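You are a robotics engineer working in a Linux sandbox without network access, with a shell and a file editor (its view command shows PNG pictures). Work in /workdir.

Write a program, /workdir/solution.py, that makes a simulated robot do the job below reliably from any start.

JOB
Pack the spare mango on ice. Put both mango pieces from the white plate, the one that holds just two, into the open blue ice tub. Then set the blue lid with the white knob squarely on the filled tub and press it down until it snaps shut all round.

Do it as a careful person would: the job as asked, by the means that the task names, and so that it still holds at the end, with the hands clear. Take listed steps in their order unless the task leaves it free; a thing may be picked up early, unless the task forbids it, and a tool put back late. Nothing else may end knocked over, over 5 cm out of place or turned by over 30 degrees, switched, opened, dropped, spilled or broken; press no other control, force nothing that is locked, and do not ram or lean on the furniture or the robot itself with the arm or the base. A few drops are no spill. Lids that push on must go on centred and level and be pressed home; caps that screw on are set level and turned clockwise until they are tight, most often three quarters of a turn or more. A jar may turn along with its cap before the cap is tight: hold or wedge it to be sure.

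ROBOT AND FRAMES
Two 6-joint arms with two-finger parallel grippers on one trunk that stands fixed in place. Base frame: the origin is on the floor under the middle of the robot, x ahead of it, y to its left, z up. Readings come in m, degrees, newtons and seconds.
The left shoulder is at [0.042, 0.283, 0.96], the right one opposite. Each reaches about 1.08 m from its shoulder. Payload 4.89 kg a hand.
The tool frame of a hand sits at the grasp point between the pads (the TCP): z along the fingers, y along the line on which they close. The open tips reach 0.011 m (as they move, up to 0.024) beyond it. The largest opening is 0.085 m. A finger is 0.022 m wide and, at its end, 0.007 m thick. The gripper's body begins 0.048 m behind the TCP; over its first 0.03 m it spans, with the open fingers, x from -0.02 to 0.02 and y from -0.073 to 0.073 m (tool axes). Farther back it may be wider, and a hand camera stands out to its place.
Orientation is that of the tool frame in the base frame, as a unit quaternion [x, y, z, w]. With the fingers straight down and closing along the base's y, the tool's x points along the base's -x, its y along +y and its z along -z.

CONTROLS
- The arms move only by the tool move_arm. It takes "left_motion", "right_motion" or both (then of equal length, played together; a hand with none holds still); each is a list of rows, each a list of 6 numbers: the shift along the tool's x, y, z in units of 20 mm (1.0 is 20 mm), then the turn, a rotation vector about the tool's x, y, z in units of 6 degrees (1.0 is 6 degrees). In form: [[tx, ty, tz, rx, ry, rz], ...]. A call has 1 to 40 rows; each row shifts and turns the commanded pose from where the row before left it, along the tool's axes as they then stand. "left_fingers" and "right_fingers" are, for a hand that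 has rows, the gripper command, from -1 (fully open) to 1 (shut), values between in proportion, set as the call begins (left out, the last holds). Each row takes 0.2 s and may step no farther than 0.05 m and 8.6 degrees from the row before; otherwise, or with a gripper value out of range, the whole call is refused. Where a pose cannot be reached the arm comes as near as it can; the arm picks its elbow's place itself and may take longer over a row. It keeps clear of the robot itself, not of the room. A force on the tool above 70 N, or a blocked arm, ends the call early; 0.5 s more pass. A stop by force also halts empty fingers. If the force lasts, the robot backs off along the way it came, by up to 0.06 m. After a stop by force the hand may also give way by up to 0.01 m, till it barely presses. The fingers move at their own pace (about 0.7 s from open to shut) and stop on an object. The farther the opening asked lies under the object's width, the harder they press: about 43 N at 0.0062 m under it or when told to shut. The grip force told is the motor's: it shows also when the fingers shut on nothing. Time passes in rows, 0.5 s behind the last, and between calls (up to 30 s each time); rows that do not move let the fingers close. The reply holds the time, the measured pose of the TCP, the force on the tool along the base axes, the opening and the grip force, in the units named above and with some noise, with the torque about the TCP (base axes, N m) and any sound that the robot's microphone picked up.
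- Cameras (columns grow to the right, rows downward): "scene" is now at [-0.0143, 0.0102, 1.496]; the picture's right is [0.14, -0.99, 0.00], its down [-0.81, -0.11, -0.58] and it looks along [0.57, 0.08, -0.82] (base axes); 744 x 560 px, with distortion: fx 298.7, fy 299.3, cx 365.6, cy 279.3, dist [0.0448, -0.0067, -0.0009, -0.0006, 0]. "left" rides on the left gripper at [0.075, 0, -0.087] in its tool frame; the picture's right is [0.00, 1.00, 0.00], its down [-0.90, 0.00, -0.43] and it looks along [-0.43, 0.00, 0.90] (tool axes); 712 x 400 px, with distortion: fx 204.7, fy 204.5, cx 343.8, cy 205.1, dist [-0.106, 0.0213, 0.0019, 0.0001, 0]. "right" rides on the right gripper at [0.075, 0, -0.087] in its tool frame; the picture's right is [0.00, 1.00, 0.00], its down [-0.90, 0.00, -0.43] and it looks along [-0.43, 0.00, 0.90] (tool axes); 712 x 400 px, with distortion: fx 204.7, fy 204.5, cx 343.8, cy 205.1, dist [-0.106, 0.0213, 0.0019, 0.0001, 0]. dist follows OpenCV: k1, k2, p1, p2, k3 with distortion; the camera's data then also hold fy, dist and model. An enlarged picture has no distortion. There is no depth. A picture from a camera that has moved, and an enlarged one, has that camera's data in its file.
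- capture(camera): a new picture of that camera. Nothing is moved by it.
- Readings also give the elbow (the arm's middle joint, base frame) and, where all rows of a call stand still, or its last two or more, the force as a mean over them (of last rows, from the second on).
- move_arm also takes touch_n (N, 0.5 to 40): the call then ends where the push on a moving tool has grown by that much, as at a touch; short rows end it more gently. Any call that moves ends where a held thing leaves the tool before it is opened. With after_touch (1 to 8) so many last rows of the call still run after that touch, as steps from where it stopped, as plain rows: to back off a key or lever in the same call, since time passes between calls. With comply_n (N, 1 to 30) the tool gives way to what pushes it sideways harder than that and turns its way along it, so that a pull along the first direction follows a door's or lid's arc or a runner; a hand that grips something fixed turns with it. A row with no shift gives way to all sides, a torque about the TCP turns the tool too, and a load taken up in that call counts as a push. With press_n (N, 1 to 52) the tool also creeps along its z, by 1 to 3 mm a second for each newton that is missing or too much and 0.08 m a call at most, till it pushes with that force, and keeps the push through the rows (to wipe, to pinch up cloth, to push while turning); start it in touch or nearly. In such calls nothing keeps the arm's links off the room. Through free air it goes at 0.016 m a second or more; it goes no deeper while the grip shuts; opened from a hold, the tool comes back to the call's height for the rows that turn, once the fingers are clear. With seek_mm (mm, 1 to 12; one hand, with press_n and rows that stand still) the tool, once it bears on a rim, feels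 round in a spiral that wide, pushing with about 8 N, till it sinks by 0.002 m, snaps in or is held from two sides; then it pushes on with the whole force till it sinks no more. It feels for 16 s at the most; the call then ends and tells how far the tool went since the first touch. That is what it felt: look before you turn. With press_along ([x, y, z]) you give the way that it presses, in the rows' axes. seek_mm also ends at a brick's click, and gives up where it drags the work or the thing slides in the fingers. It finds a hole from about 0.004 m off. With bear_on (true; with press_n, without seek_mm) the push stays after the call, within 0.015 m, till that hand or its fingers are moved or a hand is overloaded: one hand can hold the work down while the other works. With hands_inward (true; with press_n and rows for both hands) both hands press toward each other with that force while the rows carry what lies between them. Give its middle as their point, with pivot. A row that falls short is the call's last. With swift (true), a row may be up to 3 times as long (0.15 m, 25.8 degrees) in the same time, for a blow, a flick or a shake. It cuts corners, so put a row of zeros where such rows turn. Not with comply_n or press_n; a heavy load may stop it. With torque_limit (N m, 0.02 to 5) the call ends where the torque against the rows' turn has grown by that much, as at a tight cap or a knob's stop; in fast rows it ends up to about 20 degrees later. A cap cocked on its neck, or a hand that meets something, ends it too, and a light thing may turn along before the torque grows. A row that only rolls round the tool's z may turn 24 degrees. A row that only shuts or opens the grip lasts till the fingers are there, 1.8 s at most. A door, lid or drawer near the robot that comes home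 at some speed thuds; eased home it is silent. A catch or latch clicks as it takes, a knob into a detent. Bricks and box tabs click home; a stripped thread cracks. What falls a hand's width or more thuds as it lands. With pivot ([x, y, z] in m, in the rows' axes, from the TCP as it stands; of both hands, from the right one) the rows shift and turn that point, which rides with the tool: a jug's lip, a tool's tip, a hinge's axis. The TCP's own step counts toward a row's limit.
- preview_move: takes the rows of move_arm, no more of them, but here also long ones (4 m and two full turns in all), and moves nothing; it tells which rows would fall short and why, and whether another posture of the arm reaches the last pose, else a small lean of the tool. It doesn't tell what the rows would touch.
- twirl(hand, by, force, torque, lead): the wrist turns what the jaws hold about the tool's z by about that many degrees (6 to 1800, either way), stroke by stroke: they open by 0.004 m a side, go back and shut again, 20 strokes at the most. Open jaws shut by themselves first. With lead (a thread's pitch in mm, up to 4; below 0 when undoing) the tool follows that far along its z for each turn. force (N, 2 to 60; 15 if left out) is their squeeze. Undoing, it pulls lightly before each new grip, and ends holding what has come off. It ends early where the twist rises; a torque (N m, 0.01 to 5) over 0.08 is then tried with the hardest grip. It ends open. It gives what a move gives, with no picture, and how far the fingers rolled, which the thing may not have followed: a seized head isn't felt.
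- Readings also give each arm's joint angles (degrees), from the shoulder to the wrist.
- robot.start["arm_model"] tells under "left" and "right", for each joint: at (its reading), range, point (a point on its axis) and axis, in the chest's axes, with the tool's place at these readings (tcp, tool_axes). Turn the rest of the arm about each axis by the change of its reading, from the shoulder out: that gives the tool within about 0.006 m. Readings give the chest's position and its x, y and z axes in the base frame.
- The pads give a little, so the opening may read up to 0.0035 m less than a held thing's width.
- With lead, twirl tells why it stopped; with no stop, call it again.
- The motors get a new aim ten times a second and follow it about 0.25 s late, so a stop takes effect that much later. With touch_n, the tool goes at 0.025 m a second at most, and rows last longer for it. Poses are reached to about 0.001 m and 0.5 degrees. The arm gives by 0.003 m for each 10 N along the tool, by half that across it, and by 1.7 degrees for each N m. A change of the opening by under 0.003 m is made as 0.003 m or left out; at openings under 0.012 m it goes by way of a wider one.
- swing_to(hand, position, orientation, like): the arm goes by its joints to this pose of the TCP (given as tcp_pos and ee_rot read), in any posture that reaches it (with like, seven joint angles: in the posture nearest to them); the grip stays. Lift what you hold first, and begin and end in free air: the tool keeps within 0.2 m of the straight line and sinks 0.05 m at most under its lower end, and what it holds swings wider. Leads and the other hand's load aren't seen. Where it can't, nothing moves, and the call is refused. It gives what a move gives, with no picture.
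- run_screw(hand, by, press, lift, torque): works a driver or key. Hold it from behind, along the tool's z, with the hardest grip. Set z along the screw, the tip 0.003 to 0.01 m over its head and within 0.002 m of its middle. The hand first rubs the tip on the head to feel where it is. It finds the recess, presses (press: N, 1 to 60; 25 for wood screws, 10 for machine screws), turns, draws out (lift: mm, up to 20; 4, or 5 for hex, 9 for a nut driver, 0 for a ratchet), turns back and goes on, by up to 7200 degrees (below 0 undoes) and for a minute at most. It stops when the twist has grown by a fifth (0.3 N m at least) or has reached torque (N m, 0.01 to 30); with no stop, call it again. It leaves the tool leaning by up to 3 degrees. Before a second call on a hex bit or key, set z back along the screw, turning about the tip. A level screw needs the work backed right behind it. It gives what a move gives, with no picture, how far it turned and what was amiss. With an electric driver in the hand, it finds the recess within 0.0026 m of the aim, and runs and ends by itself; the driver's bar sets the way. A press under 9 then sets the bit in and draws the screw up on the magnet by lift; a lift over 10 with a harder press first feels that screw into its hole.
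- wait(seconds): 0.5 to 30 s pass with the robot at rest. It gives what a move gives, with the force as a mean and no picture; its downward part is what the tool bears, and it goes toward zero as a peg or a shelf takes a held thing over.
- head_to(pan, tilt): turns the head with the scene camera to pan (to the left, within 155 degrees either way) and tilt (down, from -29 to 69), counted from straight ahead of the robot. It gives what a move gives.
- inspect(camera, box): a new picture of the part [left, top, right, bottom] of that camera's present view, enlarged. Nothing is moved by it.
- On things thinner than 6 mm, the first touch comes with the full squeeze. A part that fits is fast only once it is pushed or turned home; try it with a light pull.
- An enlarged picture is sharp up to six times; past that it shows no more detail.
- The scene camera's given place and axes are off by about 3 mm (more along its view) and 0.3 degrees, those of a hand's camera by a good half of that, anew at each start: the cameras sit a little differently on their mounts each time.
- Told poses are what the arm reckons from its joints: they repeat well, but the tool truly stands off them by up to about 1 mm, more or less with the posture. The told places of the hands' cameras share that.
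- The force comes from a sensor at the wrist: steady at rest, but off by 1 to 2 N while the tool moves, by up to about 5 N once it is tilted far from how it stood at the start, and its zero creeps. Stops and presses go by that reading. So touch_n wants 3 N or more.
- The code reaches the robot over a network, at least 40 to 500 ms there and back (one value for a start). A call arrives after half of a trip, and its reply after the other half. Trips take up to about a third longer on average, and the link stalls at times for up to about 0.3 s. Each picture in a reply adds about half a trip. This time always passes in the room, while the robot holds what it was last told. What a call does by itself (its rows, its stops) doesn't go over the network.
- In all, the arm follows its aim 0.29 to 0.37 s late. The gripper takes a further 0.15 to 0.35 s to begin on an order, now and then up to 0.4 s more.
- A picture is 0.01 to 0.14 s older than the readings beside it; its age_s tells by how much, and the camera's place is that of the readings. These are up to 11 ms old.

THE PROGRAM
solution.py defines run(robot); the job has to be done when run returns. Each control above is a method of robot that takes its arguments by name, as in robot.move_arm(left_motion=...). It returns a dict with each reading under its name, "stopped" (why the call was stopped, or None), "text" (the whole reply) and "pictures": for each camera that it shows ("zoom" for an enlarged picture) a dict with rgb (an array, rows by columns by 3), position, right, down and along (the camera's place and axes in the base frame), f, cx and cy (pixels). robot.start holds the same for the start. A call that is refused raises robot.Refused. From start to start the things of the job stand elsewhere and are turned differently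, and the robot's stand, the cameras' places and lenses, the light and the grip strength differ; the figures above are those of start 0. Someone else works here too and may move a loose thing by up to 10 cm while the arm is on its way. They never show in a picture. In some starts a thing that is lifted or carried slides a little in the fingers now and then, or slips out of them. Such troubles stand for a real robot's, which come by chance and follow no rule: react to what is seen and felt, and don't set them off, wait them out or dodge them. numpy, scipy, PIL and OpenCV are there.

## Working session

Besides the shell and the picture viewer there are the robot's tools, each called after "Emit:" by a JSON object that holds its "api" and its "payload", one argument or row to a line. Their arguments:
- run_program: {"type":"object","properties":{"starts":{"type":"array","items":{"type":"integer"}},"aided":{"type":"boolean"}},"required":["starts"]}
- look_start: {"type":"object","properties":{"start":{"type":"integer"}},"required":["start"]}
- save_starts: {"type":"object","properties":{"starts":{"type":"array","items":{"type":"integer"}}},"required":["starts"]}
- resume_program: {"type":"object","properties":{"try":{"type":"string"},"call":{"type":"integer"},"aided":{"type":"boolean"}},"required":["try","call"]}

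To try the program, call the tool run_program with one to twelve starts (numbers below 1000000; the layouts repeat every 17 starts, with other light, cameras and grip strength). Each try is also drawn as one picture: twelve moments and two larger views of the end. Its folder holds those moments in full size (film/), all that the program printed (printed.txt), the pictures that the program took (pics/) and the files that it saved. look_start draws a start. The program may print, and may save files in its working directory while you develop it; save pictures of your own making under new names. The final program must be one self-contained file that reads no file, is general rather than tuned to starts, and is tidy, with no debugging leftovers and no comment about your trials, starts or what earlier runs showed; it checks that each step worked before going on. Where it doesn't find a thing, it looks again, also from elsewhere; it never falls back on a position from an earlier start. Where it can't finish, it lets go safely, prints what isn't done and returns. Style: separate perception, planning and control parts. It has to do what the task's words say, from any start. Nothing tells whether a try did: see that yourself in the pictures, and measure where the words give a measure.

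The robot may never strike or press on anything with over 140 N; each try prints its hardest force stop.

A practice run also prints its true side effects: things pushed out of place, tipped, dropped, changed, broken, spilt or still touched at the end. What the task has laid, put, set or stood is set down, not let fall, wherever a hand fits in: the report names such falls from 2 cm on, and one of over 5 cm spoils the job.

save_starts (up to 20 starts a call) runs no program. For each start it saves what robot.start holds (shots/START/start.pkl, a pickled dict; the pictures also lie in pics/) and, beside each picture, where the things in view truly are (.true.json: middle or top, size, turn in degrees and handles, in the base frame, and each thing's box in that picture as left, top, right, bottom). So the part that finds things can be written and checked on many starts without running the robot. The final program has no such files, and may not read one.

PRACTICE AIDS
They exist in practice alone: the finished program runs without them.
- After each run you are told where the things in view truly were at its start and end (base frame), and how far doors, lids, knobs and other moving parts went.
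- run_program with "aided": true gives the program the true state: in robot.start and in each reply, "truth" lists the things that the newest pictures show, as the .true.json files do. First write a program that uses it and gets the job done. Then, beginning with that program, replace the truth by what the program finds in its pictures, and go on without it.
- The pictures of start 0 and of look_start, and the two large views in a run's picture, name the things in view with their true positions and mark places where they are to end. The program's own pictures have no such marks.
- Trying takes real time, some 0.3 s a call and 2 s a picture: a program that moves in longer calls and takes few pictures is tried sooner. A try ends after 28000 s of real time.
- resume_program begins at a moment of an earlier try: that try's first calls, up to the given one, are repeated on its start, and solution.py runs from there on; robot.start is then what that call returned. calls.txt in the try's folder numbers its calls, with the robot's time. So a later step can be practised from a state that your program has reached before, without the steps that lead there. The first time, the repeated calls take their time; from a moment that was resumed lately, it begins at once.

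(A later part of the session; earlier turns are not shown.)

```bash
cd /workdir; for s in 022_start48 020_start47 020_start44; do echo $s; grep -A4 -m1 "HEARD snap" runs/$s/log.txt | cut -c1-130; done; echo; cmp solution.py runs/024_start999983/solution.py && cmp solution.py runs/023_start20001/solution.py && echo "solution.py = the file tried"; grep -nE "open\(|pickle|truth|start[0-9]|import " solution.py
```

```text
022_start48
#116 press_lid.press r t181.7 p[0.507, 0.0156, 0.9878] F[-4.8, -4.9, 38.9] w0.0 g34.2 HEARD snap
#117 look_at_lid.look_down_on.travel.rise.move r t182.9 p[0.507, 0.0155, 1.0234] F[0.5, -0.1, -0.5] w0.0 g34.4
#118 look_at_lid.look_down_on.travel.rise.move r t184.0 p[0.5069, 0.0154, 1.041] F[0.5, -0.5, 0.0] w0.0 g34.7
#119 look_at_lid.look_down_on.travel.move r t185.7 p[0.5072, 0.0155, 1.0421] F[0.5, -0.3, -0.2] w85.1 g0.0 ask85.00
#120 look_at_lid.look_down_on capture right
020_start47
#139 press_lid.press r t184.7 p[0.5952, -0.0861, 0.9883] F[-3.6, -2.0, 28.4] w0.0 g24.2 HEARD snap
#140 look_at_lid.look_down_on.travel.rise.move r t185.7 p[0.5961, -0.0863, 1.0306] F[-0.5, -0.1, -0.5] w0.0 g18.4
#141 look_at_lid.look_down_on.travel.rise.move r t186.6 p[0.5947, -0.0861, 1.043] F[-0.6, 0.5, -0.4] w0.0 g17.4
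#142 look_at_lid.look_down_on.travel.move r t188.1 p[0.5947, -0.087, 1.0441] F[-0.2, 0.2, -0.4] w85.3 g0.0 ask85.00
#143 look_at_lid.look_down_on capture right
020_start44
#127 press_lid.press r t209.4 p[0.6297, -0.0344, 0.9889] F[-2.3, -0.9, 18.5] w0.0 g30.7 HEARD snap [lid [0.629, -0.034, 0.943] y-9
#128 look_at_lid.look_down_on.travel.rise.move r t210.7 p[0.6297, -0.0347, 1.0324] F[-0.1, 0.7, -0.2] w0.0 g29.2
#129 look_at_lid.look_down_on.travel.move r t212.5 p[0.6295, -0.0334, 1.0415] F[0.3, 0.6, -0.2] w85.3 g0.1 ask85.00
#130 look_at_lid.look_down_on capture right
#131 look_at_lid.measure_lid inspect right

solution.py = the file tried
6:from dataclasses import dataclass, field
8:import cv2
9:import numpy as np
10:from scipy import ndimage
11:from scipy.spatial.transform import Rotation
```

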